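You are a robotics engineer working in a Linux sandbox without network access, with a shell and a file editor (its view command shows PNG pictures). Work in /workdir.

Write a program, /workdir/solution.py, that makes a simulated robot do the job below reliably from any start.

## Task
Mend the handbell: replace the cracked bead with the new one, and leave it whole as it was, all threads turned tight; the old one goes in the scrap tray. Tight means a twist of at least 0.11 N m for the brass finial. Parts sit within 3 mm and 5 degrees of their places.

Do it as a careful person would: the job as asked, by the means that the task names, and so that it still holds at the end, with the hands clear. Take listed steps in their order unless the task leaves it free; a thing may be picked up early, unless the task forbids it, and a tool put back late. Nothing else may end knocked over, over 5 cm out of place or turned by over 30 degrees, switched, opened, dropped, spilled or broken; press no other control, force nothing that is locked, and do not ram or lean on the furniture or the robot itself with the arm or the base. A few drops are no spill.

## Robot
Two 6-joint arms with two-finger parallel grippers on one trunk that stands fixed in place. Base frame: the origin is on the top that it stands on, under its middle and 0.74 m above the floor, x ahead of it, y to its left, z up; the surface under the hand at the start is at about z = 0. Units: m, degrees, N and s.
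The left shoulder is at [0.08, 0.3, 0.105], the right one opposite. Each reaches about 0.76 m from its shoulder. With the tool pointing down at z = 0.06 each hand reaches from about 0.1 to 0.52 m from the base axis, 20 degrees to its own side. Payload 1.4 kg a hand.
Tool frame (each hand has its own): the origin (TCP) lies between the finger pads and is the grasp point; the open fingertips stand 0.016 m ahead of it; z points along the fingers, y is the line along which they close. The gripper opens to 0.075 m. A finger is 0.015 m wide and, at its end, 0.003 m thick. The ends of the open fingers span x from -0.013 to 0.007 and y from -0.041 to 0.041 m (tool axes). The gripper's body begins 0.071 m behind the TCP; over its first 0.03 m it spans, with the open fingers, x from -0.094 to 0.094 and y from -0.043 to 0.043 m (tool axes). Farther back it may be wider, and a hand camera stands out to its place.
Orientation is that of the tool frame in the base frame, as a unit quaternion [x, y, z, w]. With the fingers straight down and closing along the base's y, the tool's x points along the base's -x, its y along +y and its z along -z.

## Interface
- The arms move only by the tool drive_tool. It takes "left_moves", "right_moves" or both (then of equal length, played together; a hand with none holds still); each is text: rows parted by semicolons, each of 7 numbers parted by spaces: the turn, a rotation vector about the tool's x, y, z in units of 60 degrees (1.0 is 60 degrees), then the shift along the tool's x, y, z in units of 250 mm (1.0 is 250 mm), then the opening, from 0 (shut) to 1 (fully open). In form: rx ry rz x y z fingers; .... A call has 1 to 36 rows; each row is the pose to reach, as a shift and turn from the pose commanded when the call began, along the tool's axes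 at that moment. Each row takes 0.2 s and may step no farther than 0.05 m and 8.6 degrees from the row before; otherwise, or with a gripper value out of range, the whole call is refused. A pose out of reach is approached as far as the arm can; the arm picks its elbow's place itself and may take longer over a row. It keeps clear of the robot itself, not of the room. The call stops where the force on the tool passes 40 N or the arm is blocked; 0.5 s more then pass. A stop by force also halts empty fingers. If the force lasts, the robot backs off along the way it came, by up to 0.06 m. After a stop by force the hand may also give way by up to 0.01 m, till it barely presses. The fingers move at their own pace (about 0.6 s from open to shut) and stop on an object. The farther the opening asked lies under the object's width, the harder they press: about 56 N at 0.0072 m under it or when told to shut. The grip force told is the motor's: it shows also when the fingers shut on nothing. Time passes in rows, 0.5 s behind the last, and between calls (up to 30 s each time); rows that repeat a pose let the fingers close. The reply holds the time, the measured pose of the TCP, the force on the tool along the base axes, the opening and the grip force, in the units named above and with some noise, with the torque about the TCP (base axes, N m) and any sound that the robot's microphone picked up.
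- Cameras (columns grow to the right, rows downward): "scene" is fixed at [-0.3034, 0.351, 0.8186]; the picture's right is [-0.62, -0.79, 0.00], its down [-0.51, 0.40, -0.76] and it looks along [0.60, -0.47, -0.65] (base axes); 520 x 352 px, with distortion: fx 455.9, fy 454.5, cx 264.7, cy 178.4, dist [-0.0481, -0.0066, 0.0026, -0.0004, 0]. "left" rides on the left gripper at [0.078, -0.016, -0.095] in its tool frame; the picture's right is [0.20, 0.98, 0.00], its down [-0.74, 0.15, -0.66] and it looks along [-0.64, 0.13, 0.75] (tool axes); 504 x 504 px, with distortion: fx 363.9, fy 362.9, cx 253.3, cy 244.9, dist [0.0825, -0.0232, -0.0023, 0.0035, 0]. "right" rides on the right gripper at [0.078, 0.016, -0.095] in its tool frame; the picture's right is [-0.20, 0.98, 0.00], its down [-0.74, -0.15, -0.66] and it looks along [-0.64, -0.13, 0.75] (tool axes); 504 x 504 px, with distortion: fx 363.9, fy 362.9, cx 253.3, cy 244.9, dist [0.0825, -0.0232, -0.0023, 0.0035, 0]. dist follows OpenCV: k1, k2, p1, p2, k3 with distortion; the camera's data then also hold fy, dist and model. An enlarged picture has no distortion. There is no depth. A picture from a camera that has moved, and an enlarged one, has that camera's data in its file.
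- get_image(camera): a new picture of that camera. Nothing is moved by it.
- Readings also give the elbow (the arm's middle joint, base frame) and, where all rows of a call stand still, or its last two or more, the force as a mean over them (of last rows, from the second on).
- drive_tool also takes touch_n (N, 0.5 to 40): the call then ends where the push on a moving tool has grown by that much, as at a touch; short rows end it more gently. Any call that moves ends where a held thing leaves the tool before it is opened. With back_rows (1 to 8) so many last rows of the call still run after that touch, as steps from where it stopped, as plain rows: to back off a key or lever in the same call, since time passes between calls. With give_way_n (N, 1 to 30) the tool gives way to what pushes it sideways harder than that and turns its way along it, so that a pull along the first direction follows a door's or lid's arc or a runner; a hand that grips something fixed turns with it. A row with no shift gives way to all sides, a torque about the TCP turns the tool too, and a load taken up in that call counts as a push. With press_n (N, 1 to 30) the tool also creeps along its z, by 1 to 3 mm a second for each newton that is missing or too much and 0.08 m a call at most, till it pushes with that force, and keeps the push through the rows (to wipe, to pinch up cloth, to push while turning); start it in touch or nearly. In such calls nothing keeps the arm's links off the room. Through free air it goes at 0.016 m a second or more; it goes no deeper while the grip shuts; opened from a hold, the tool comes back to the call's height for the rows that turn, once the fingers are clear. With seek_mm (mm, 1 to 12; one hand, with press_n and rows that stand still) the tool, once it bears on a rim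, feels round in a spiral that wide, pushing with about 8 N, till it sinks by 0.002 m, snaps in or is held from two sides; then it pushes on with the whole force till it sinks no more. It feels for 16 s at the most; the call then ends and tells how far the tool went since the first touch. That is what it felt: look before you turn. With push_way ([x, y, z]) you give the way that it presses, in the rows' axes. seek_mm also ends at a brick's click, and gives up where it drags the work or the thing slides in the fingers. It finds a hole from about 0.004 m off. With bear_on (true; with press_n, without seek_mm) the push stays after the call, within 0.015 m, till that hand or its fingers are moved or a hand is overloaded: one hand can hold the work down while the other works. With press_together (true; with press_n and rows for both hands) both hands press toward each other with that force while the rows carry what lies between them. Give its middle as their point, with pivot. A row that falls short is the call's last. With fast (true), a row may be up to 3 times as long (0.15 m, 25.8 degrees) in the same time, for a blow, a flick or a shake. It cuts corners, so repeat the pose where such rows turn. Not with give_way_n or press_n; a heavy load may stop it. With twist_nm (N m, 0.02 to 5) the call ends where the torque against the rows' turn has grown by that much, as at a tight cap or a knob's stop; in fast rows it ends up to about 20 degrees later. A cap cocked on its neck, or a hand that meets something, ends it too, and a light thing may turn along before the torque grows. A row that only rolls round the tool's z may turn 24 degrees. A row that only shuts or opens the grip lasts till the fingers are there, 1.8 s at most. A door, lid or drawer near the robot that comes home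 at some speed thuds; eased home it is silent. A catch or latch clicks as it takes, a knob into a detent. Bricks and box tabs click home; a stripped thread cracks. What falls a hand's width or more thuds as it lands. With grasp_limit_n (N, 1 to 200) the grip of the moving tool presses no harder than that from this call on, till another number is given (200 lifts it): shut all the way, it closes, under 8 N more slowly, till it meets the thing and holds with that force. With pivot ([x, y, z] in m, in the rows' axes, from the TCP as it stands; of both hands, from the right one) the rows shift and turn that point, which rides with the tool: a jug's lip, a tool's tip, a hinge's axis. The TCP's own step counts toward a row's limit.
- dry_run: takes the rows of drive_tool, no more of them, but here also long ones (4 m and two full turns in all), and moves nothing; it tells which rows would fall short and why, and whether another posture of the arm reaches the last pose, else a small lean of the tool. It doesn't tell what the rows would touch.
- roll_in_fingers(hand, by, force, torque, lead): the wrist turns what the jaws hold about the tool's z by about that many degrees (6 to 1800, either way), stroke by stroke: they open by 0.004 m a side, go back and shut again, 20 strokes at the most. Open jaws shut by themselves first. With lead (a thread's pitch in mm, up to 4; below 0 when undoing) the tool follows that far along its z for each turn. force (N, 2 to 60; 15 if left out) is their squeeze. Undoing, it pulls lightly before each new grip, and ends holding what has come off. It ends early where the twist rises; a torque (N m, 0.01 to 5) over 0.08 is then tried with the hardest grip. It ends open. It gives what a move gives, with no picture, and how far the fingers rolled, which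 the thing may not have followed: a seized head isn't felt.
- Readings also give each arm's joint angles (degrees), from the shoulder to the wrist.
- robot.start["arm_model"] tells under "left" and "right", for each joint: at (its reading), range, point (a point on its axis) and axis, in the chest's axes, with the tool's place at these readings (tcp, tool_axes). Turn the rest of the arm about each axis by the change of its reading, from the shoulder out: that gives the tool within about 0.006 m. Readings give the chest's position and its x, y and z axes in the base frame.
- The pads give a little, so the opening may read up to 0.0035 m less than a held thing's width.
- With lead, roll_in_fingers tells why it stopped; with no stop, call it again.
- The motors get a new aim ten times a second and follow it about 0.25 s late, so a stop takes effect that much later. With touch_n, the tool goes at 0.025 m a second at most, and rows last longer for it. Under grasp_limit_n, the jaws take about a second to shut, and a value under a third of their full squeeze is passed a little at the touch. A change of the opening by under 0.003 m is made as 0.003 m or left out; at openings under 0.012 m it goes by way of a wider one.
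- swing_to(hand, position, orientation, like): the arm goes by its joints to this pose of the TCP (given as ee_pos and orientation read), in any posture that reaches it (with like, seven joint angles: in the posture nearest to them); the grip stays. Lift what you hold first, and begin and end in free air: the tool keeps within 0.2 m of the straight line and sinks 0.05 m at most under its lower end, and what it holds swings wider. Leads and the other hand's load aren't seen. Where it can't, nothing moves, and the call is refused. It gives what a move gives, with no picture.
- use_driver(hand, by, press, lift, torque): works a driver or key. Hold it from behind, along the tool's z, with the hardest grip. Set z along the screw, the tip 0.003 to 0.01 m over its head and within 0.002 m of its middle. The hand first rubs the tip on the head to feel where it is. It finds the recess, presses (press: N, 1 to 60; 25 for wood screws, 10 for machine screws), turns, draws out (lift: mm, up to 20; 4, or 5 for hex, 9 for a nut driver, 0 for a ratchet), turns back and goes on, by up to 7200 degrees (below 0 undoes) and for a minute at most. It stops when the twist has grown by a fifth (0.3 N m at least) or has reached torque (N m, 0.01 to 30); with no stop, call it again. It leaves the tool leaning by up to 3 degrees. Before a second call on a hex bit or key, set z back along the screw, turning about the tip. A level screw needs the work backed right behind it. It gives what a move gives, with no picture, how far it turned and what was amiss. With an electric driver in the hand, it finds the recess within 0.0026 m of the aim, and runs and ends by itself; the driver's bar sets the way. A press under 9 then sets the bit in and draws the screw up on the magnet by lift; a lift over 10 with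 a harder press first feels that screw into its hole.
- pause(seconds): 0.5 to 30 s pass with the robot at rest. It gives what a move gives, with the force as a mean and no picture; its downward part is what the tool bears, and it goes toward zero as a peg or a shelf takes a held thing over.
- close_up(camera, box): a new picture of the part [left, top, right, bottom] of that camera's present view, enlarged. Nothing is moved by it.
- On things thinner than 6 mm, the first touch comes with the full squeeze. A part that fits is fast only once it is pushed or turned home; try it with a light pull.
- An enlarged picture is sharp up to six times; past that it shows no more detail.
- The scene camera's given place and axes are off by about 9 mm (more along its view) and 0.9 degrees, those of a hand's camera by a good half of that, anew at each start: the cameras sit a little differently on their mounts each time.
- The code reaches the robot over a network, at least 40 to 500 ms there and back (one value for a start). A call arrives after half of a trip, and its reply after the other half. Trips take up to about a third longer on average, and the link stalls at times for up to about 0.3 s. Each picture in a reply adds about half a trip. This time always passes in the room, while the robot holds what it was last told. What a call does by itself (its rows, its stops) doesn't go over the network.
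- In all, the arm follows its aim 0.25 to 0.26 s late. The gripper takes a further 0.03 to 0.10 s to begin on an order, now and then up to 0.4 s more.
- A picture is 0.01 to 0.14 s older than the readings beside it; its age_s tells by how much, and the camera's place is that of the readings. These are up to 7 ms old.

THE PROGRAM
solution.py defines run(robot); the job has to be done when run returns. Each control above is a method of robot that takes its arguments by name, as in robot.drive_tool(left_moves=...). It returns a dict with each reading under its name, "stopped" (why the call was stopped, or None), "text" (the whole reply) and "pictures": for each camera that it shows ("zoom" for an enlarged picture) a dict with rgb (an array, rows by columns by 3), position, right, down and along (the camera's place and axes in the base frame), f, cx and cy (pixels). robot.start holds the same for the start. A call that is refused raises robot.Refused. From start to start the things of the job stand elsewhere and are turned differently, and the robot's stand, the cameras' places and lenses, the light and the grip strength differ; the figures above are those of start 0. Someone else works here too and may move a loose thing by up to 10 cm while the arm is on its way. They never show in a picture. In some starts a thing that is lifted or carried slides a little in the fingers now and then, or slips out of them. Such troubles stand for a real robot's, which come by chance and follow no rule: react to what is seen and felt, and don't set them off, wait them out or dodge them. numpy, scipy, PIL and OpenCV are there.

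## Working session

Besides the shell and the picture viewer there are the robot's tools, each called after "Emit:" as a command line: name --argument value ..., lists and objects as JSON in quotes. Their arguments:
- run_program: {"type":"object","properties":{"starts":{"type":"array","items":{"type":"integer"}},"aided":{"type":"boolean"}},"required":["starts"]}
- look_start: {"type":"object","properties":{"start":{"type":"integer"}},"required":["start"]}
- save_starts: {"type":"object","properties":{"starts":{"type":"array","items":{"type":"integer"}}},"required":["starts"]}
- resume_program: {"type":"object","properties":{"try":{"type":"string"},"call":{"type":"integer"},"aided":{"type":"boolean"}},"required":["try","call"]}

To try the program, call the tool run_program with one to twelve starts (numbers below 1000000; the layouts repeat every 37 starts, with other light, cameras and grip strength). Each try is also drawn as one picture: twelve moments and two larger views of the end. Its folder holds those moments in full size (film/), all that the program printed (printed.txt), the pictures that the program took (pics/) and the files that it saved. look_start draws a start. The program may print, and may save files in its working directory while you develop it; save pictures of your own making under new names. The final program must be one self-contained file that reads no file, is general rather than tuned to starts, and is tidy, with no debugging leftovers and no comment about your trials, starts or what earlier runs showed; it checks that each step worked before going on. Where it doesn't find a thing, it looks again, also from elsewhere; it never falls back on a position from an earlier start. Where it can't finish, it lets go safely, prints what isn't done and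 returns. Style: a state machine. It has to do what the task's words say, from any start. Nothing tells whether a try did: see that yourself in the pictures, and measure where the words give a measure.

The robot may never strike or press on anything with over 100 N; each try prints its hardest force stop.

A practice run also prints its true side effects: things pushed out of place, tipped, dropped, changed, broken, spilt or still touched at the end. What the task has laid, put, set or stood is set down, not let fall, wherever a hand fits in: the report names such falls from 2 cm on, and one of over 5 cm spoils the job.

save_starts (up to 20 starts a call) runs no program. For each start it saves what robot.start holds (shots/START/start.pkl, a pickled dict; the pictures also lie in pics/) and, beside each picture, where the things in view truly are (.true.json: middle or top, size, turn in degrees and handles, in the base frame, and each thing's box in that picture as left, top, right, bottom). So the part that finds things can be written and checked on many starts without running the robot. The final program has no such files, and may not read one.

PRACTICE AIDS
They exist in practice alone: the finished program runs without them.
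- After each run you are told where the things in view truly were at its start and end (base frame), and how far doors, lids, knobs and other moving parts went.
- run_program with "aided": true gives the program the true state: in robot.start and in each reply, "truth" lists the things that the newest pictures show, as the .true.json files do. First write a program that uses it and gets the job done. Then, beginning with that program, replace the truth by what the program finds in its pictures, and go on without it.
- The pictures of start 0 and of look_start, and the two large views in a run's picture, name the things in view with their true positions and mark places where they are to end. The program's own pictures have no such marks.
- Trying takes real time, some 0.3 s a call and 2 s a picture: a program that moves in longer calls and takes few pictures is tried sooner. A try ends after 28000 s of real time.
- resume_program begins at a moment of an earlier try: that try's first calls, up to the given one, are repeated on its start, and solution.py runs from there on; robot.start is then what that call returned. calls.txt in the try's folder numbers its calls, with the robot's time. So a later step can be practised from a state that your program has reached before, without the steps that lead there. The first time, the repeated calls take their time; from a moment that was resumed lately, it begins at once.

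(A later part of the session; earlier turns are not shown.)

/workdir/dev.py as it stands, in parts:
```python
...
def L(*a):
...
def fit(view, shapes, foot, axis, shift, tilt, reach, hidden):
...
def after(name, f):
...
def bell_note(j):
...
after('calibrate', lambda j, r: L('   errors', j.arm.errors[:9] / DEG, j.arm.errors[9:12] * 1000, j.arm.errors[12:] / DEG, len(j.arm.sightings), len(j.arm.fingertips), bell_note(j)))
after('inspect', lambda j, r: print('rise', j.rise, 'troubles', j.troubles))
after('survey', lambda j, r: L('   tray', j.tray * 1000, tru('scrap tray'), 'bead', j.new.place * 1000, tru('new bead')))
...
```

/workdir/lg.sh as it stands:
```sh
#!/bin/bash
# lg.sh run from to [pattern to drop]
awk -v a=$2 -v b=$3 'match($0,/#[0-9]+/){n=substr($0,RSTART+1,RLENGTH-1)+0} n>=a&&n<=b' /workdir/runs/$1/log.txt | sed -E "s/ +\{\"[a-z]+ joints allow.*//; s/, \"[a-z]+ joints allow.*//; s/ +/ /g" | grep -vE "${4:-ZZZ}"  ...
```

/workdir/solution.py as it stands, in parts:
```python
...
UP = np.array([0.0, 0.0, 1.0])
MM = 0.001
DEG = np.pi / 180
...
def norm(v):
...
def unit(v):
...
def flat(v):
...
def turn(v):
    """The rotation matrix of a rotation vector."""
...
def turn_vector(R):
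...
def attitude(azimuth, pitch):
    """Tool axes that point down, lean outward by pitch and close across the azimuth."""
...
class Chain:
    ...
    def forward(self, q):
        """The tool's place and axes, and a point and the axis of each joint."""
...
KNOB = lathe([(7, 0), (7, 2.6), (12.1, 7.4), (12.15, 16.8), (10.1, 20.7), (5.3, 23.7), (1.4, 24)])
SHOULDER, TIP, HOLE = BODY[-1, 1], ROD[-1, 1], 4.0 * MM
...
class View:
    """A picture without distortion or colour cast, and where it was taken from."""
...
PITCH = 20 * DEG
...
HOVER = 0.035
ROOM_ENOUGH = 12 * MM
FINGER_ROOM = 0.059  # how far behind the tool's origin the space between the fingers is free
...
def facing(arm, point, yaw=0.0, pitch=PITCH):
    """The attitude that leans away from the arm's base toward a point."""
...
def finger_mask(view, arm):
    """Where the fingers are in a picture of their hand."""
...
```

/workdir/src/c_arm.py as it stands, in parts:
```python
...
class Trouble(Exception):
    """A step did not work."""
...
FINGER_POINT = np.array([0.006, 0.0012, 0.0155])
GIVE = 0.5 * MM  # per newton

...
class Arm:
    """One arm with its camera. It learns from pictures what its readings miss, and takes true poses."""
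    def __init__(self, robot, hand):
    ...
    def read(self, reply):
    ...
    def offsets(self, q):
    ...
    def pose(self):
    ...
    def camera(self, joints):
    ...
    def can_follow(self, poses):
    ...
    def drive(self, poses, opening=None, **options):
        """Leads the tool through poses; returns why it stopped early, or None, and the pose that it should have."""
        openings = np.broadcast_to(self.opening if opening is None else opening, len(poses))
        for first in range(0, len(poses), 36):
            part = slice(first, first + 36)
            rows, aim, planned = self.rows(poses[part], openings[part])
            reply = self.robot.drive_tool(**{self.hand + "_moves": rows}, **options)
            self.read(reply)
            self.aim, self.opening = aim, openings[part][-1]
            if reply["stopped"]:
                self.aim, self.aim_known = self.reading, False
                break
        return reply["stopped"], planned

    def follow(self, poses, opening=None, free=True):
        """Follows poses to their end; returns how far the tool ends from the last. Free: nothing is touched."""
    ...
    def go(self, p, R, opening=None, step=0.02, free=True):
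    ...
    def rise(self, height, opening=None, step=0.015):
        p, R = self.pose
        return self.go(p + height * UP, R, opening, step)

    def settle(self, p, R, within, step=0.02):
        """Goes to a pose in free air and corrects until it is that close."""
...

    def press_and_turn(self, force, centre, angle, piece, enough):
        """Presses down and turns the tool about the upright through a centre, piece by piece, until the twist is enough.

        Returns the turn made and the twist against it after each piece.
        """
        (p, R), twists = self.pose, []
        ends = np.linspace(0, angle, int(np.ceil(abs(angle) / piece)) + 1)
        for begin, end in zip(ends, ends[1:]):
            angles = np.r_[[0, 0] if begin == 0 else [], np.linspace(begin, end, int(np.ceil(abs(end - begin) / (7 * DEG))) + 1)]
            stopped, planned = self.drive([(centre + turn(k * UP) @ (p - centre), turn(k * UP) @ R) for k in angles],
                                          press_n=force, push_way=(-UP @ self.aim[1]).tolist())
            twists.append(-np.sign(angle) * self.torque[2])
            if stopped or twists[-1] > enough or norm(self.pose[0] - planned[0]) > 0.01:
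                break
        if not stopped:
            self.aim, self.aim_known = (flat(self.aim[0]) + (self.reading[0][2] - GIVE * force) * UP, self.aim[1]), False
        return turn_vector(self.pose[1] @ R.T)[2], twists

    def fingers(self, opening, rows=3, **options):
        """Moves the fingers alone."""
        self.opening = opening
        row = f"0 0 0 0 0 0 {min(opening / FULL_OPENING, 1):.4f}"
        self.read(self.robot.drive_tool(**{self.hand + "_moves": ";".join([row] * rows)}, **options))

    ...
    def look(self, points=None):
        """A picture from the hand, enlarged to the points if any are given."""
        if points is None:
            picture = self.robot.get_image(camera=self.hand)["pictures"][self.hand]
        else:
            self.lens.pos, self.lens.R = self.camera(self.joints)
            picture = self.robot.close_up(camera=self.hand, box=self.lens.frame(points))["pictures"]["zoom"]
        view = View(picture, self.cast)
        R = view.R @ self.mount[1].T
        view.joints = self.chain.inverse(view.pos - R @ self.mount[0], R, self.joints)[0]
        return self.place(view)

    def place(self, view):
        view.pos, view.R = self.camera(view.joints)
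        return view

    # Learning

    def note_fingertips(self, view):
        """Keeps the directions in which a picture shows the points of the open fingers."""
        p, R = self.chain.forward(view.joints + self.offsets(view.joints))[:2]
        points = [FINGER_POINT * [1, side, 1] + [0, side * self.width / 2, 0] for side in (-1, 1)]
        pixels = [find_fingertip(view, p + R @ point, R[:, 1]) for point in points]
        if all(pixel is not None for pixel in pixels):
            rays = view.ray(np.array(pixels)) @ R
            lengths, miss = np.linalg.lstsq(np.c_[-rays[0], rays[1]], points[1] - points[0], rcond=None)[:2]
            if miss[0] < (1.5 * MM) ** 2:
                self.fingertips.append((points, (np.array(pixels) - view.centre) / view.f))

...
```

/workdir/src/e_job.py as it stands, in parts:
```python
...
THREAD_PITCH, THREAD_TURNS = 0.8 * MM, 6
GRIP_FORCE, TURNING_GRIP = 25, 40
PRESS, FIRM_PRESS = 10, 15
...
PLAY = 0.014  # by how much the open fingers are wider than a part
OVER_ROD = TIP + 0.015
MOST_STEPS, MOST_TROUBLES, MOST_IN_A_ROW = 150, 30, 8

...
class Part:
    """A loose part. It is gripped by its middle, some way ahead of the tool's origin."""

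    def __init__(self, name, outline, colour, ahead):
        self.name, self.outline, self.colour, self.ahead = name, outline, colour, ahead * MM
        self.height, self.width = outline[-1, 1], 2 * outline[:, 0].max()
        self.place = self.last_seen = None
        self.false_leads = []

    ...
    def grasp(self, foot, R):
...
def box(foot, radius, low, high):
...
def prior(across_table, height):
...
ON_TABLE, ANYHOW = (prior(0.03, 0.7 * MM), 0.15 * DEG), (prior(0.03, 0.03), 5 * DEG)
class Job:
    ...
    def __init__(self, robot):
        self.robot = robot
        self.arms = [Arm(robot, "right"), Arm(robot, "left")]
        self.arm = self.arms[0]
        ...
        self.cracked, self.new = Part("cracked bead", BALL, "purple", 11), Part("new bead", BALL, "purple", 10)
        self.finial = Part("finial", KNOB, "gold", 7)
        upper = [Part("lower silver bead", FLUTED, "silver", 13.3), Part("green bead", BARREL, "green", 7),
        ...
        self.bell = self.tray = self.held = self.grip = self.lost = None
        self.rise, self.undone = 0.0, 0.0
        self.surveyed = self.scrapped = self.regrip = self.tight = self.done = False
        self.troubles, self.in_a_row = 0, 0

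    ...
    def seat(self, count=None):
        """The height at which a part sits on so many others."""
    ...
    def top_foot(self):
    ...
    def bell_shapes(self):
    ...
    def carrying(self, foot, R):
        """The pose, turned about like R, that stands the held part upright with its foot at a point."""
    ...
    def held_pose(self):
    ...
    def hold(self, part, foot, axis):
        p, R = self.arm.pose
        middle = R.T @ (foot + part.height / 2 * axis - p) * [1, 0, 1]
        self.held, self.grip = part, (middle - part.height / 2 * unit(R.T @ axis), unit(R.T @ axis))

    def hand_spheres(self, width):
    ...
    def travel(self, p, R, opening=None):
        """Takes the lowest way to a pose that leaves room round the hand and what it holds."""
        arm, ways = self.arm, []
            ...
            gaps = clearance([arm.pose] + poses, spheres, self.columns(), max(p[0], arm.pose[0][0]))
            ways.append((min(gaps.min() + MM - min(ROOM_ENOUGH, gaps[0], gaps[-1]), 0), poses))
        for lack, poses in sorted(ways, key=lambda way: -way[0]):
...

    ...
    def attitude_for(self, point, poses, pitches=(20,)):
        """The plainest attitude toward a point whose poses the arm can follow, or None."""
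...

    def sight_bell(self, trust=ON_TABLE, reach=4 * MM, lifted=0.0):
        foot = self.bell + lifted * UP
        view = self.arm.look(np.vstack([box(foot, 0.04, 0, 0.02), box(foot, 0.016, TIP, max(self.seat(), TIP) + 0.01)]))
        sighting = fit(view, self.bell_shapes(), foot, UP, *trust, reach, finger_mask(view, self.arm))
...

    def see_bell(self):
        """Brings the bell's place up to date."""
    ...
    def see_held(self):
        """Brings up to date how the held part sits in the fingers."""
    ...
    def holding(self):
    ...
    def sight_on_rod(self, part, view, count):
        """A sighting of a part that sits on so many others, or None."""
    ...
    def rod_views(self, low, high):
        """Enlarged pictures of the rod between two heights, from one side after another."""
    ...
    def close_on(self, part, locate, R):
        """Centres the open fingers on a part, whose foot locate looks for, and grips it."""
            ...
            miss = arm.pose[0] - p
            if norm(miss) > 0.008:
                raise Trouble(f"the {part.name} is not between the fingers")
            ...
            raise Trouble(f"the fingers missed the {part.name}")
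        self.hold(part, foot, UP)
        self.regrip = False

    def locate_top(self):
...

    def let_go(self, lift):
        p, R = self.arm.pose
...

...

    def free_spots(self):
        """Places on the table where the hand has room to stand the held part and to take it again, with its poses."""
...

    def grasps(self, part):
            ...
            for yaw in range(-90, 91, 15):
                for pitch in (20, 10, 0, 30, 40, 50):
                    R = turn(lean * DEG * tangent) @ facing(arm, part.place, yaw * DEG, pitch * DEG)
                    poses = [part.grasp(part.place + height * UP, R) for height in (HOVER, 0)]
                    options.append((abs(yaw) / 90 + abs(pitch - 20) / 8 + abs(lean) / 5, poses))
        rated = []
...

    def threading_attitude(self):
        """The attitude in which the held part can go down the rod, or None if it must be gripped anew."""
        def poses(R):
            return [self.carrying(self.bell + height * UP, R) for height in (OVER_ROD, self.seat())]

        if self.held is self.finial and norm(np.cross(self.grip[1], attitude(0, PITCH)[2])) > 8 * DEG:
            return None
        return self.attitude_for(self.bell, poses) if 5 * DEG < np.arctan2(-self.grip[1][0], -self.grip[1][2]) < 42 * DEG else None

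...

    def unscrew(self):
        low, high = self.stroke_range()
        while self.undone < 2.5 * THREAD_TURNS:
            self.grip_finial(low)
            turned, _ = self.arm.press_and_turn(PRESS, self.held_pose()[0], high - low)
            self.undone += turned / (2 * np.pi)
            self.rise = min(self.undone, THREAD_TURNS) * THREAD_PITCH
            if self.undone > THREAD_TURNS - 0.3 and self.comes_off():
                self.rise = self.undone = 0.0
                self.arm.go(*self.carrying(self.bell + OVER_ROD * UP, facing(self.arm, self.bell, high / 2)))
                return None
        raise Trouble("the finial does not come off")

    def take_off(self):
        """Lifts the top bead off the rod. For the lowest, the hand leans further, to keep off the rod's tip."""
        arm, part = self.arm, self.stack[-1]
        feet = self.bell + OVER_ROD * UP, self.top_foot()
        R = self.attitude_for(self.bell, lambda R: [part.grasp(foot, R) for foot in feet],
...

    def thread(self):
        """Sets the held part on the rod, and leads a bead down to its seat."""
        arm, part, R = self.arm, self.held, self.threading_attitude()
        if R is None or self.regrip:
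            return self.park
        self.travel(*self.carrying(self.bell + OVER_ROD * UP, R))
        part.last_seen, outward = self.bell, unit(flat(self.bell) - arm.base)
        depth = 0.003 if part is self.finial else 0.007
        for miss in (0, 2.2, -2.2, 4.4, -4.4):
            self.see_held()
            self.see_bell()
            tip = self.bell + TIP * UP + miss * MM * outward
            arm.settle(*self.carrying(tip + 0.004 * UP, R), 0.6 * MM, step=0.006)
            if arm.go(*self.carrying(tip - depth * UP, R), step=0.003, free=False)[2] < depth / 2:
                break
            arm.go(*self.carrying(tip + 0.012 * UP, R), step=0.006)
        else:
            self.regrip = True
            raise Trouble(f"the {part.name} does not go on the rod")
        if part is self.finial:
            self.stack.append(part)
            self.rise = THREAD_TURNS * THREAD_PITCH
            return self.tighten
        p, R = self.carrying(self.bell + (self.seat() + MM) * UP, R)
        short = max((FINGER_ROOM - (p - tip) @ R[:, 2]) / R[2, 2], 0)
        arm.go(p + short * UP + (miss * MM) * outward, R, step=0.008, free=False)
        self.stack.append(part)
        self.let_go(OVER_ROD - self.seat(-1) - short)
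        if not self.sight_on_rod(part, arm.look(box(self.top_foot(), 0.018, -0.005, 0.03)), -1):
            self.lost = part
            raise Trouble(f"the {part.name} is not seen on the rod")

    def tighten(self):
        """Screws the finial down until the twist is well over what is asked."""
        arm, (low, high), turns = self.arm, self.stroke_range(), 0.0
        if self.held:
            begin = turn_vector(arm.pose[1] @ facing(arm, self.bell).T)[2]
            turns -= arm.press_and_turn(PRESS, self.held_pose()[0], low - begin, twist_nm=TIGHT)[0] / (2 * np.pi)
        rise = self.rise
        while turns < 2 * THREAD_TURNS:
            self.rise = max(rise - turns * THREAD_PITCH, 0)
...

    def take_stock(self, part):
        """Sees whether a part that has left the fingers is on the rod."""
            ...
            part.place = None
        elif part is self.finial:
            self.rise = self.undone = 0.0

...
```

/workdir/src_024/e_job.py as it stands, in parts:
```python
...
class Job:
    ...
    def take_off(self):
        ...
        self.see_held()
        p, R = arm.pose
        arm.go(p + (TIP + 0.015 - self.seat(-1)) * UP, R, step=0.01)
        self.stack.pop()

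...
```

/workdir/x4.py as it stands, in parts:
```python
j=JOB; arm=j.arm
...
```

```bash
cd /workdir && grep -n "trouble\|==" runs/029_start1/log.txt | head -12; W=175 ./lg.sh 029_start1 128 168 "dry" | head -70
```

```text
1:== #0 retract t=0 held=None stack=6
6:== #6 find_bell t=11 held=None stack=6
10:== #13 calibrate t=18 held=None stack=6
26:== #48 survey t=61 held=None stack=6
34:== #63 unscrew t=85 held=None stack=6
146:!! trouble the finial is not between the fingers
147:== #155 recover t=362 held=None stack=6
150:!! trouble the right arm fell short
151:== #157 recover t=366 held=None stack=6
154:!! trouble the right arm fell short
155:== #159 recover t=368 held=None stack=6
158:!! trouble the right arm fell short
 #128 drive r 3 {'grasp_limit_n': 40} p[ 258.2 -137.5 165.8] w22.9 F[1.6 2.6 2.3] Tz0.06
 #129 drive r 26 {'press_n': 10} p[ 263.4 -139.1 165.7] w22.9 F[-1.3 -1.5 11.9] Tz-0.08
 #130 drive r 28 p[ 258.2 -137.5 166.6] w43.9 F[-3.2 -4.5 -3.3] Tz0.07
 #131 fit goldx8 d[-0.2 0.4 0.2] axis[-0.1 -0.1] n222 share 0.83
 bell [ 267.8 -142.6 0.2] err[ 4.8 -3.6 0.2] tilt 0 yaw -115.0 finial z 0.162 yaw -27.0
 #132 drive r 3 {'grasp_limit_n': 40} p[ 258.7 -137.8 166.6] w22.9 F[3.4 3.6 3.1] Tz0.07
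 #133 drive r 26 {'press_n': 10} p[ 262.7 -138.1 166.4] w22.9 F[-1.7 -0.8 14.5] Tz-0.04
 #134 drive r 4 p[ 262.5 -137.9 177. ] w22.9 F[-3.7 -2.8 -8.1] Tz0.05
 #135 fit silverx7 d[-0.5 3.6 8.1] axis[0.7 0. ] n207 share 0.91
 #136 drive r 4 p[ 262.3 -138.7 168. ] w22.9 F[4.2 1.9 2.6] Tz0.02
 #137 drive r 28 p[ 258.6 -136.7 167.3] w43.9 F[-2.4 -3.5 -3.6] Tz0.06
 #138 fit goldx8 d[-2.4 -2.6 -0.2] axis[0. 0.1] n257 share 0.94
 bell [ 265.5 -145.1 -0.2] err[ 5.5 -4.1 -0.2] tilt 0 yaw -116.0 finial z 0.163 yaw 130.0
 #139 drive r 2 p[ 256.8 -140.2 167.3] w43.9 F[1.7 3.2 3.2] Tz-0.07
 #140 fit goldx8 d[ 0.2 -0.4 -0. ] axis[-0. 0.1] n261 share 0.97
 bell [ 265.7 -145.5 -0. ] err[ 5.7 -4.5 -0. ] tilt 0 yaw -116.0 finial z 0.163 yaw 130.0
 #141 drive r 3 {'grasp_limit_n': 40} p[ 257.5 -140. 167.4] w23.1 F[0.5 1.5 0.5] Tz-0.05
 #142 drive r 26 {'press_n': 10} p[ 260.1 -138.4 167.2] w23.1 F[-1.8 -0.9 14.1] Tz-0.14
 #143 drive r 4 p[ 260. -138.6 177.8] w23.1 F[-3.7 -3. -5.3] Tz0.05
 #144 fit silverx7 d[ 0.4 4.9 -0.3] axis[ 0.1 -0.4] n186 share 0.94
 #145 drive r 4 p[ 258.7 -139.4 169.3] w23.1 F[2.8 1.4 1.6] Tz0.10
 #146 drive r 28 p[ 255.4 -140.6 166.6] w44.1 F[-2.6 -3.2 -3.1] Tz0.05
 #147 fit goldx8 d[-1.4 -0.8 -0.1] axis[0. 0.1] n254 share 0.95
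 bell [ 264.3 -146.3 -0.1] err[ 5.3 -4.3 -0.1] tilt 0 yaw -116.0 finial z 0.163 yaw -74.0
 #148 drive r 3 {'grasp_limit_n': 40} p[ 255.7 -140.3 166.8] w22.9 F[-3.4 -3. -0.5] Tz-0.03
 #149 drive r 26 {'press_n': 10} p[ 263.4 -130.8 165.5] w22.9 F[-1.6 1.7 15. ] Tz-0.30
 #150 drive r 4 p[ 264.9 -131.7 174.1] w22.9 F[-3.3 -1.6 -4.6] Tz0.06
 #151 fit silverx7 d[ 0.4 -0.1 -1.5] axis[ 0.2 -0. ] n28 share 0.18
 #152 drive r 3 p[ 262.8 -131.3 166.7] w22.9 F[3.2 0.8 8.7] Tz0.06
 #153 drive r 28 p[ 254.4 -140.7 165.6] w43.9 F[-1. -3.3 -2.6] Tz0.06
 #154 fit goldx8 d[-0.4 -0.7 0.1] axis[0.1 0. ] n38 share 0.14
 #155 fit goldx8 d[ 1.4 -0. -0. ] axis[-0. -0.] n131 share 0.81
 bell [ 268.7 -137.3 -0. ] err[ 5.7 -4.3 -0. ] tilt 0 yaw 36.0 finial z 0.163 yaw 79.0
!! trouble the finial is not between the fingers
== #155 recover t=362 held=None stack=6
 #156 drive r 4 p[ 254.2 -140.5 175.4] w43.9 F[-1.5 -3.2 -2.7] Tz0.07
 #157 drive r 3 p[ 255. -140.2 178.1] w43.9 F[-2.5 -3.7 -4.1] Tz0.04 {'right hand out of reach, approached as far as the arm can': 'row 1 (row 1: joint 4 at its end (1 is at t
!! trouble the right arm fell short
== #157 recover t=366 held=None stack=6
 #158 drive r 4 p[ 254.8 -141.4 178.2] w43.9 F[1.7 1. 0.1] Tz0.03 {'right hand out of reach, approached as far as the arm can': 'row 1 (row 1: joint 4 at its end (1 is at the 
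 #159 drive r 2 p[ 255.1 -141.6 178.2] w43.9 F[-1.5 -0.6 -3.1] Tz0.01 {'right hand out of reach, approached as far as the arm can': 'row 1 (row 1: joint 4 at its end (1 is at 
!! trouble the right arm fell short
== #159 recover t=368 held=None stack=6
 #160 drive r 4 p[ 255.1 -141.6 178.3] w43.9 F[-0.5 -1.2 -2.3] Tz0.03 {'right hand out of reach, approached as far as the arm can': 'row 1 (row 1: joint 4 at its end (1 is at 
 #161 drive r 2 p[ 256.4 -143. 180.1] w43.9 F[1.8 4.2 1.3] Tz-0.03 {'right hand out of reach, approached as far as the arm can': 'row 1 (row 1: joint 4 at its end (1 is at the
!! trouble the right arm fell short
== #161 recover t=371 held=None stack=6
 #162 drive r 4 p[ 256.1 -142.9 180.6] w43.9 F[2.3 2.3 1.9] Tz-0.05 {'right hand out of reach, approached as far as the arm can': 'row 1 (row 1: joint 4 at its end (1 is at th
 #163 drive r 2 p[ 256.5 -143.3 180.7] w44.1 F[0.8 2.8 0.1] Tz-0.03 {'right hand out of reach, approached as far as the arm can': 'row 1 (row 1: joint 4 at its end (1 is at th
!! trouble the right arm fell short
== #163 recover t=373 held=None stack=6
 #164 drive r 4 p[ 256.6 -144. 181.5] w44.1 F[2.2 4.7 1.6] Tz-0.06 {'right hand out of reach, approached as far as the arm can': 'row 1 (row 1: joint 4 at its end (1 is at the
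 #165 drive r 2 p[ 257.5 -144.5 181.8] w44.1 F[-0.5 -0.1 -2.7] Tz-0.07 {'right hand out of reach, approached as far as the arm can': 'row 1 (row 1: joint 4 at its end (1 is at
!! trouble the right arm fell short
== #165 recover t=375 held=None stack=6
 #166 drive r 3 p[ 257.3 -144.7 182.1] w44.1 F[ 2.2 2.8 -0.7] Tz-0.06 {'right hand out of reach, approached as far as the arm can': 'row 1 (row 1: joint 4 at its end (1 is at 
 #167 drive r 2 p[ 256.7 -144.9 184. ] w43.9 F[2.1 3.5 1.4] Tz-0.03 {'right hand out of reach, approached as far as the arm can': 'row 1 (row 1: joint 4 at its end (1 is at th
!! trouble the right arm fell short
== #167 recover t=378 held=None stack=6
 #168 drive r 3 p[ 257.2 -145.8 184.1] w43.9 F[-1.4 -0.3 -3.1] Tz-0.04 {'right hand out of reach, approached as far as the arm can': 'row 1 (row 1: joint 4 at its end (1 is at
```

```bash
cd /workdir && cat > x5.py <<'EOF'
r=JOB.robot.get_image(camera='right'); print([k for k in r], r['text'][:300])
r=JOB.robot.close_up(camera='right',box=[100,100,300,300]); print([k for k in r], r['text'][:300])
EOF
python mk.py resume=029_start3:450 extra=x5.py save=0
```

```text
/workdir/runs/029_start3/ck_0450_inspect.pkl
```

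Emit:
resume_program --try "029_start3" --call 450

```text
start 3: the program ran to its end; ended at 753 s after 2 calls; force stops 0; side effects: none; picture: runs/034_start3/film.png
truly, at the start (base frame, m): brass bell middle [0.337, -0.097, 0.077], turned -151.0 degrees; new bead middle [0.308, -0.19, 0.012], turned -121.0 degrees; silver fluted bead middle [0.337, -0.097, 0.091], turned -151.0 degrees; green barrel bead middle [0.337, -0.097, 0.108], turned -151.0 degrees; orange faceted bead middle [0.337, -0.097, 0.128], turned -151.0 degrees; brass finial middle [0.337, -0.097, 0.158], turned -151.0 degrees; cracked bead middle [0.337, -0.097, 0.074], turned -151.0 degrees; scrap top [0.285, 0.037, 0.004], turned 43.0 degrees; teal stone middle [0.37, 0.395, 0.009], turned -90.0 degrees; blue stone middle [0.37, 0.455, 0.008], turned -90.0 degrees; pink bead stock jar middle [0.63, -0.46, 0.054], turned -81.0 degrees; scrap tray middle [0.285, 0.037, 0.012], turned 43.0 degrees; leaflet middle [0.598, 0.046, 0.133], turned -91.0 degrees; leaflet middle [0.594, 0.64, 0.133], turned -90.0 degrees
truly, at the end (base frame, m): brass bell middle [0.351, -0.1, 0.077], turned -155.0 degrees; new bead middle [0.351, -0.1, 0.074], turned -98.0 degrees; silver fluted bead middle [0.351, -0.101, 0.091], turned -156.0 degrees; green barrel bead middle [0.351, -0.1, 0.109], turned -151.0 degrees; orange faceted bead middle [0.351, -0.1, 0.129], turned -142.0 degrees; silver fluted bead middle [0.351, -0.1, 0.141], turned -144.0 degrees; brass finial middle [0.351, -0.1, 0.158], turned 11.0 degrees; cracked bead middle [0.29, 0.035, 0.016], turned -135.0 degrees; scrap top [0.285, 0.037, 0.004], turned 43.0 degrees; red stone middle [0.24, 0.395, 0.009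], turned -90.0 degrees; scrap tray middle [0.285, 0.037, 0.012], turned 43.0 degrees; white stone middle [0.24, 0.455, 0.007], turned -90.0 degrees; white stone middle [0.305, 0.395, 0.007], turned -90.0 degrees; red stone middle [0.305, 0.455, 0.009], turned -90.0 degrees; teal stone middle [0.37, 0.395, 0.009], turned -90.0 degrees; blue stone middle [0.37, 0.455, 0.008], turned -90.0 degrees
['stopped', 'text', 'taken', 'pictures'] taken
['stopped', 'text', '2.54 times; it has an f, cx and cy of its own', 'pictures'] 2.54 times; it has an f, cx and cy of its own
calls 452 t 752 cpu 0 last
```

```bash
cd /workdir && cp -r src src_034 && python - <<'EOF'
import re
def sub(path, old, new):
    s=open(path).read(); assert s.count(old)==1,(path,old,s.count(old)); open(path,'w').write(s.replace(old,new))
def between(path, a, b, new):
    s=open(path).read(); i=s.index(a); k=s.index(b,i); open(path,'w').write(s[:i]+new+s[k:])
A='src/c_arm.py'; J='src/e_job.py'
between(A,'    def press_and_turn','    def fingers','''    def press_and_turn(self, force, centre, angle, enough=None):
        """Presses down and turns the tool about the upright through a centre; returns the turn made and the twists felt.

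        With a twist that is enough, it turns by small steps and ends where that twist is felt twice running.
        """
        (p, R), done, twists = self.pose, 0.0, []
        while done < abs(angle):
            step = np.inf if enough is None else 6 * DEG if twists and twists[-1] > enough - 0.1 else 14 * DEG
            end = min(done + step, abs(angle))
            angles = np.r_[[] if done else [0, 0], np.linspace(done, end, int((end - done) / (7.1 * DEG)) + 2)] * np.sign(angle)
            stopped, planned = self.drive([(centre + turn(k * UP) @ (p - centre), turn(k * UP) @ R) for k in angles],
                                          press_n=force, push_way=(-UP @ self.aim[1]).tolist())
            done, twists = end, twists + [-np.sign(angle) * self.torque[2]]
            if stopped or norm(self.pose[0] - planned[0]) > 0.012 or enough is not None and min(([0] + twists)[-2:]) > enough:
                break
        if not stopped:
            self.aim, self.aim_known = (flat(self.aim[0]) + (self.reading[0][2] - GIVE * force) * UP, self.aim[1]), False
        return turn_vector(self.pose[1] @ R.T)[2], twists

''')
between(A,'''        view = View(picture, self.cast)
        R = view.R''','    # Learning','''        view = View(picture, self.cast)
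        view.joints, (view.pos, view.R) = self.joints, self.camera(self.joints)
        return view

''')
sub(A,'''        p, R = self.chain.forward(view.joints + self.offsets(view.joints))[:2]
        points = [FINGER''','''        p, R = self.pose
        points = [FINGER''')
sub(A,'''            if reply["stopped"]:
                self.aim, self.aim_known = self.reading, False
                break''','''            if reply["stopped"] or "out of reach" in reply["text"]:
                self.aim, self.aim_known = self.reading, False
                break''')
sub(A,'GIVE = 0.5 * MM','GIVE = 0.3 * MM')

between(J,'GRIP_FORCE, TURNING_GRIP','PLAY =','''GRIP_FORCE, TURNING_GRIP = 25, 45
PRESS, FIRM_PRESS = 10, 24
TIGHT = 0.15  # N m, beyond the twist that is felt while the finial runs free
TURNING_PITCH = 10 * DEG  # puts the wrist right above the finial, so that a press does not tip the bell
''')
sub(J,'''    def __init__(self, name, outline, colour, ahead):
        self.name, self.outline, self.colour, self.ahead = name, outline, colour, ahead * MM
''','''    def __init__(self, name, outline, colour, ahead, pitch=PITCH):
        self.name, self.outline, self.colour, self.ahead, self.pitch = name, outline, colour, ahead * MM, pitch
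''')
sub(J,'Part("finial", KNOB, "gold", 7)','Part("finial", KNOB, "gold", 7, TURNING_PITCH)')
sub(J,'''        self.rise, self.undone = 0.0, 0.0
''','''        self.rise, self.free_twists = 0.0, [0.09]
''')
sub(J,'''        middle = R.T @ (foot + part.height / 2 * axis - p) * [1, 0, 1]
        self.held, self.grip = part, (middle - part.height / 2 * unit(R.T @ axis), unit(R.T @ axis))
''','''        self.held, self.grip = part, (R.T @ (foot - p), R.T @ axis)
''')
sub(J,'''        self.hold(part, foot, UP)
''','''        p, R = arm.pose
        self.hold(part, foot - (foot + part.height / 2 * UP - p) @ R[:, 1] * R[:, 1], UP)
''')
sub(J,'''            ways.append((min(gaps.min() + MM - min(ROOM_ENOUGH, gaps[0], gaps[-1]), 0), poses))''',
'''            ways.append((min(gaps.min() + MM - min(ROOM_ENOUGH, gaps[0], max(gaps[-1], 0)), 0), poses))''')
sub(J,'if norm(miss) > 0.008:','if norm(miss) > 0.012:')
between(J,'    def let_go','    def free_spots','''    def way_up(self, height):
        """Poses that lead straight up. Where the joints do not allow that, the tool turns to its usual attitude."""
        p, R = self.arm.pose
        ways = [between((p, R), (p + height * UP, end), 0.012, 6 * DEG) for end in (R, facing(self.arm, p))]
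        return ways[0] if self.arm.can_follow(ways[0]) else ways[1]

    def let_go(self, lift):
        poses = [self.arm.pose] * 5 + self.way_up(lift)
        opening, self.lost, self.held = self.held.width + PLAY, self.held, None
        self.arm.follow(poses, [0.0] + [opening] * len(poses))
        self.lost = None

    def turning_pose(self, foot, yaw):
        return self.finial.grasp(foot, facing(self.arm, self.bell, yaw, TURNING_PITCH))

    def stroke_range(self):
        """The yaws between which the hand can turn the finial."""
        ends = [next((yaw for yaw in way * np.arange(80, -31, -10) * DEG
                      if self.arm.can_follow([self.turning_pose(self.bell + (TIP + MM) * UP, yaw + way * 4 * DEG)])), 0.0)
                for way in (-1, 1)]
        if ends[1] - ends[0] < 30 * DEG:
            raise Trouble("the finial is out of reach")
        return ends

    def grip_finial(self, yaw):
        """Brings the open fingers round the finial at a yaw and grips it."""
        arm, opening = self.arm, self.finial.width + 0.02
        if norm(arm.pose[0] - self.finial.grasp(self.top_foot(), arm.pose[1])[0]) > 0.015:
            self.travel(*self.finial.grasp(self.top_foot() + 0.04 * UP, facing(arm, self.bell)), opening)
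            arm.go(*self.turning_pose(self.locate_top(), 0))
        begin = turn_vector(arm.pose[1] @ self.turning_pose(self.bell, 0)[1].T)[2]
        poses = [self.turning_pose(self.top_foot(), k) for k in np.linspace(begin, yaw, 2 + int(abs(yaw - begin) / (7 * DEG)))]
        poses = [arm.pose] * 3 + between(arm.pose, poses[0], 0.01, 6 * DEG) + poses[1:]
        self.held = None
        arm.follow(poses, [arm.opening] + [opening] * len(poses))
        self.close_on(self.finial, self.locate_top, poses[-1][1])

    def screw(self, force, angle, feel=False):
        """Turns the held finial; with feel, only until it is tight. Returns whether it is."""
        enough = np.median(self.free_twists) + TIGHT
        turned, twists = self.arm.press_and_turn(force, self.held_pose()[0], angle, enough if feel else None)
        self.rise = np.clip(self.rise + turned / (2 * np.pi) * THREAD_PITCH, 0, THREAD_TURNS * THREAD_PITCH)
        self.free_twists += [twist for twist in twists if angle < 0 and twist < enough - TIGHT / 2]
        return min(([0] + twists)[-2:]) > enough

    def comes_off(self):
        """Lifts the finial and sees whether the beads stay behind; if not, it sets the bell down again."""
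        arm, (p, R), lift = self.arm, self.arm.pose, 0.014
        arm.go(p + lift * UP, R, step=0.004, free=False)
        foot = self.held_pose()[0] - (self.seat(-1) + self.rise + lift / 2) * UP
        view = arm.look(box(foot, 0.018, self.seat(2) - lift, self.seat(-1) + lift))
        sighting = fit(view, self.bell_shapes()[4:6], foot, UP, prior(MM, 0.01), DEG, 9 * MM, finger_mask(view, arm))
        if sighting and sighting.share > 0.5 and (sighting.foot + self.seat(3) * (sighting.axis - UP))[2] < foot[2]:
            return True
        arm.go(p, R, step=0.004, free=False)
        return False

''')
sub(J,'''                for pitch in (20, 10, 0, 30, 40, 50):
                    R = turn(lean * DEG * tangent) @ facing(arm, part.place, yaw * DEG, pitch * DEG)''','''                for pitch in np.arange(0, 51, 10) * DEG:
                    R = turn(lean * DEG * tangent) @ facing(arm, part.place, yaw * DEG, pitch)''')
sub(J,'abs(pitch - 20) / 8 +','abs(pitch - part.pitch) / (8 * DEG) +')
sub(J,'norm(np.cross(self.grip[1], attitude(0, PITCH)[2])) > 8 * DEG','norm(np.cross(self.grip[1], attitude(0, TURNING_PITCH)[2])) > 13 * DEG')
sub(J,'''        return self.attitude_for(self.bell, poses) if 5 * DEG <''','''        return self.attitude_for(self.bell, poses) if 3 * DEG <''')
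sub(J,'''            return [self.carrying(self.bell + height * UP, R) for height in (OVER_ROD, self.seat())]''',
      '''            return [self.carrying(self.bell + height * UP, R) for height in (OVER_ROD, self.seat())]''')
between(J,'    def unscrew','    def take_off','''    def unscrew(self):
        """Turns the finial until it comes off. The last strokes end where the hand can lift it."""
        low, high = self.stroke_range()
        undone, tried = self.rise / THREAD_PITCH, THREAD_TURNS - 0.4
        for _ in range(MOST_STROKES):
            end = high if undone + (high - low) / (2 * np.pi) < tried else min(high, 30 * DEG)
            self.grip_finial(low)
            self.screw(PRESS if self.rise else FIRM_PRESS, end - low)
            undone += (end - low) / (2 * np.pi)
            if undone > tried and self.comes_off():
                self.stack.pop()
                self.rise, self.tight = 0.0, False
                self.arm.go(*self.carrying(self.bell + OVER_ROD * UP, facing(self.arm, self.bell, end / 2)))
                return None
        raise Trouble("the finial does not come off")

''')
sub(J,'MOST_STEPS, MOST_TROUBLES, MOST_IN_A_ROW = 150, 30, 8','MOST_STEPS, MOST_TROUBLES, MOST_IN_A_ROW, MOST_STROKES = 150, 30, 8, 45')
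between(J,'    def thread(self)','    def take_stock','''    def thread(self):
        """Sets the held part on the rod's tip."""
        arm, part, R = self.arm, self.held, self.threading_attitude()
        if R is None or self.regrip:
            return self.park
        self.travel(*self.carrying(self.bell + OVER_ROD * UP, R))
        part.last_seen, outward = self.bell, unit(flat(R[:, 0]))
        depth = 0.003 if part is self.finial else 0.006
        for miss in (0, 2.2, -2.2, 4.4, -4.4):
            self.see_held()
            self.see_bell()
            tip = self.bell + TIP * UP + miss * MM * outward
            arm.settle(*self.carrying(tip + 0.004 * UP, R), 0.7 * MM, step=0.006)
            short = arm.go(*self.carrying(tip - depth * UP, R), step=0.003, free=False)[2]
            if short < 2 * MM and (self.start_thread() if part is self.finial else self.lead_down()):
                return None
            arm.go(*self.carrying(tip + 0.012 * UP, R), step=0.008)
        self.regrip = True
        raise Trouble(f"the {part.name} does not go on the rod")

    def lead_down(self):
        """Leads the held bead down to its seat and leaves it there, if it is seen to be on the rod."""
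        arm, part = self.arm, self.held
        p, R = self.carrying(flat(self.held_pose()[0]) + (self.seat() + MM) * UP, arm.pose[1])
        short = max((FINGER_ROOM - (p - self.bell - TIP * UP) @ R[:, 2]) / R[2, 2], 0)
        arm.go(p + short * UP, R, step=0.008, free=False)
        bell = self.sight_bell((prior(3 * MM, 2 * MM), 3 * DEG), 6 * MM)
        if bell is None or norm(np.cross(self.held_pose()[0] - bell.foot, bell.axis)) > 6 * MM:
            return False
        self.stack.append(part)
        self.let_go(OVER_ROD - self.seat(-1) - short)
        if not self.sight_on_rod(part, arm.look(box(self.top_foot(), 0.018, -0.005, 0.03)), -1):
            self.lost = part
            raise Trouble(f"the {part.name} is not seen on the rod")
        return True

    def start_thread(self):
        """Gives the finial its first turn, if it takes that easily."""
        arm, (p, R), centre = self.arm, self.arm.pose, self.held_pose()[0]
        angle = next((angle for angle in np.radians([-100, -70, -40]) if arm.can_follow(
            [(centre + turn(k * UP) @ (p - centre), turn(k * UP) @ R) for k in (angle / 2, angle * 1.05)])), -20 * DEG)
        self.rise = THREAD_TURNS * THREAD_PITCH
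        if self.screw(PRESS, angle, feel=True):
            self.screw(PRESS / 2, turn_vector(R @ arm.pose[1].T)[2] + 20 * DEG)
            return False
        self.stack.append(self.finial)
        return True

    def tighten(self):
        """Screws the finial down until the twist is well over what is asked."""
        low, high = self.stroke_range()
        for _ in range(MOST_STROKES):
            self.grip_finial(high)
            near = self.rise < THREAD_PITCH
            if self.screw(FIRM_PRESS if near else PRESS, low - high, feel=near):
                self.tight = True
                self.let_go(0.035)
                return None
        raise Trouble("the finial does not get tight")

    def inspect(self):
        """Looks whether the finial is home and the cracked bead lies in the tray."""
        sightings = (self.sight_on_rod(self.finial, view, -1) for view in self.rod_views(TIP - 0.01, TIP + 0.02))
        sighting = next(filter(None, sightings), None)
        if sighting is None:
            self.lost = self.finial
            raise Trouble("the finial is not seen on the rod")
        self.rise = max(sighting.foot[2] - self.bell[2] - self.seat(-1), 0)
        if self.rise > 1.2 * MM:
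            return self.unscrew
        self.done = True

    def recover(self):
        """Gets the hand free after a step that failed, and sees where the part in hand has got to."""
        arm = self.arm
        if self.held and (self.held in self.stack or not self.holding()):
            self.lost, self.held = self.held, None
        if self.held is None and arm.opening < 0.03:
            arm.fingers(0.042)
        by_rod = self.bell is not None and norm(flat(arm.pose[0] - self.bell)) < 0.045
        lift = (OVER_ROD + 0.025 if by_rod else HOVER + 0.02) - arm.pose[0][2]
        if lift > 0.004:
            arm.follow(self.way_up(lift))
        if self.lost and self.bell is not None:
            self.take_stock(self.lost)
            self.lost = None

''')
sub(J,'''        elif part is self.finial:
            self.rise = self.undone = 0.0''','''        elif part is self.finial:
            self.rise, self.tight = 0.0, False''')
sub(J,'''        if self.held:
            return self.thread if''','''        if self.held and self.held not in self.stack:
            return self.thread if''')
sub(J,'''    def sight_bell(self, trust=ON_TABLE, reach=4 * MM, lifted=0.0):
        foot = self.bell + lifted * UP
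''','''    def sight_bell(self, trust=ON_TABLE, reach=4 * MM):
        foot = self.bell
''')
sub('dev.py',"after('inspect', lambda j, r: print('rise', j.rise, 'troubles', j.troubles))","""after('inspect', lambda j, r: print('rise %.2f' % (j.rise * 1000), 'troubles', j.troubles))
_pt = Arm.press_and_turn
def press_and_turn(s, force, centre, angle, enough=None):
    r = _pt(s, force, centre, angle, enough); L('   twists', round(r[0] / DEG), enough and round(enough, 3), [round(float(t), 2) for t in r[1]])
    if force > 20 and enough and r[1][-1] > enough: print('tight', round(enough, 2), [round(float(t), 2) for t in r[1][-4:]])
    return r
Arm.press_and_turn = press_and_turn
after('comes_off', lambda j, r: L('   comes off', r, bell_note(j)))""")
EOF
python mk.py && python -m pyflakes solution.py 2>/dev/null | head
```

```text
(no output)
```

Emit:
run_program --starts '[11,36]' --aided true

```text
start 11: the program ran to its end; ended at 897 s after 568 calls; force stops 0; side effects: none; picture: runs/035_start11/film.png
truly, at the start (base frame, m): brass bell middle [0.309, -0.102, 0.077], turned -76.0 degrees; new bead middle [0.312, -0.213, 0.012], turned -53.0 degrees; silver fluted bead middle [0.309, -0.102, 0.091], turned -76.0 degrees; green barrel bead middle [0.309, -0.102, 0.108], turned -76.0 degrees; orange faceted bead middle [0.309, -0.102, 0.128], turned -76.0 degrees; silver fluted bead middle [0.309, -0.102, 0.141], turned -76.0 degrees; brass finial middle [0.309, -0.102, 0.158], turned -76.0 degrees; cracked bead middle [0.309, -0.102, 0.074], turned -76.0 degrees; scrap top [0.231, 0.042, 0.004], turned 74.0 degrees; teal stone middle [0.32, 0.395, 0.009], turned -90.0 degrees; pink bead stock jar middle [0.58, -0.46, 0.054],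 turned -81.0 degrees; leaflet middle [0.516, -0.027, 0.133], turned -87.0 degrees; scrap tray middle [0.231, 0.042, 0.012], turned 74.0 degrees; leaflet middle [0.544, 0.64, 0.133], turned -90.0 degrees
truly, at the end (base frame, m): brass bell middle [0.307, -0.102, 0.077], turned -79.0 degrees; new bead middle [0.307, -0.102, 0.074], turned -18.0 degrees; silver fluted bead middle [0.307, -0.102, 0.091], turned -81.0 degrees; green barrel bead middle [0.307, -0.102, 0.108], turned -82.0 degrees; orange faceted bead middle [0.307, -0.102, 0.128], turned -83.0 degrees; silver fluted bead middle [0.307, -0.102, 0.141], turned -96.0 degrees; brass finial middle [0.307, -0.102, 0.158], turned -47.0 degrees; teal stone middle [0.32, 0.395, 0.009], turned -90.0 degrees; pink bead stock jar middle [0.58, -0.46, 0.054], turned -81.0 degrees; scrap tray middle [0.231, 0.042, 0.012], turned 74.0 degrees; leaflet middle [0.544, 0.64, 0.133], turned -90.0 degrees
tight 0.23 [0.12, 0.12, 0.24, 0.24]
rise 0.07 troubles 0
calls 568 t 897 cpu 24 last inspect

start 36: the program ran to its end; ended at 932 s after 627 calls; force stops 0; side effects: none; picture: runs/035_start36/film.png
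truly, at the start (base frame, m): brass bell middle [0.285, -0.104, 0.077], turned -155.0 degrees; new bead middle [0.139, -0.231, 0.012], turned -121.0 degrees; green barrel bead middle [0.285, -0.104, 0.108], turned -155.0 degrees; orange faceted bead middle [0.285, -0.104, 0.128], turned -155.0 degrees; silver fluted bead middle [0.285, -0.104, 0.141], turned -155.0 degrees; brass finial middle [0.285, -0.104, 0.158], turned -155.0 degrees; cracked bead middle [0.285, -0.104, 0.074], turned -155.0 degrees; scrap top [0.34, 0.06, 0.004], turned -90.0 degrees; teal stone middle [0.37, 0.295, 0.009], turned -90.0 degrees; blue stone middle [0.37, 0.355, 0.008], turned -90.0 degrees; white stone middle [0.305, 0.295, 0.007], turned -90.0 degrees; red stone middle [0.305, 0.355, 0.009], turned -90.0 degrees; red stone middle [0.24, 0.295, 0.009], turned -90.0 degrees; white stone middle [0.24, 0.355, 0.007], turned -90.0 degrees; scrap tray middle [0.34, 0.06, 0.012], turned -90.0 degrees; leaflet middle [0.551, -0.054, 0.133], turned -84.0 degrees
truly, at the end (base frame, m): brass bell middle [0.285, -0.105, 0.077], turned -157.0 degrees; new bead middle [0.286, -0.105, 0.074], turned -49.0 degrees; green barrel bead middle [0.286, -0.105, 0.108], turned -155.0 degrees; orange faceted bead middle [0.286, -0.105, 0.128], turned -154.0 degrees; silver fluted bead middle [0.286, -0.105, 0.141], turned -142.0 degrees; brass finial middle [0.285, -0.105, 0.158], turned -147.0 degrees; white stone middle [0.24, 0.355, 0.007], turned -90.0 degrees; red stone middle [0.305, 0.355, 0.009], turned -90.0 degrees; red stone middle [0.24, 0.295, 0.009], turned -90.0 degrees; white stone middle [0.305, 0.295, 0.007], turned -90.0 degrees; blue stone middle [0.37, 0.355, 0.008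], turned -90.0 degrees; gilt collar middle [0.333, 0.54, 0.019], turned -90.0 degrees; teal stone middle [0.37, 0.295, 0.009], turned -90.0 degrees; scrap tray middle [0.34, 0.06, 0.012], turned -90.0 degrees; leaflet middle [0.594, 0.54, 0.133], turned -90.0 degrees
tight 0.24 [0.13, 0.22, 0.28, 0.33]
rise 0.02 troubles 0
calls 627 t 932 cpu 26 last inspect
```

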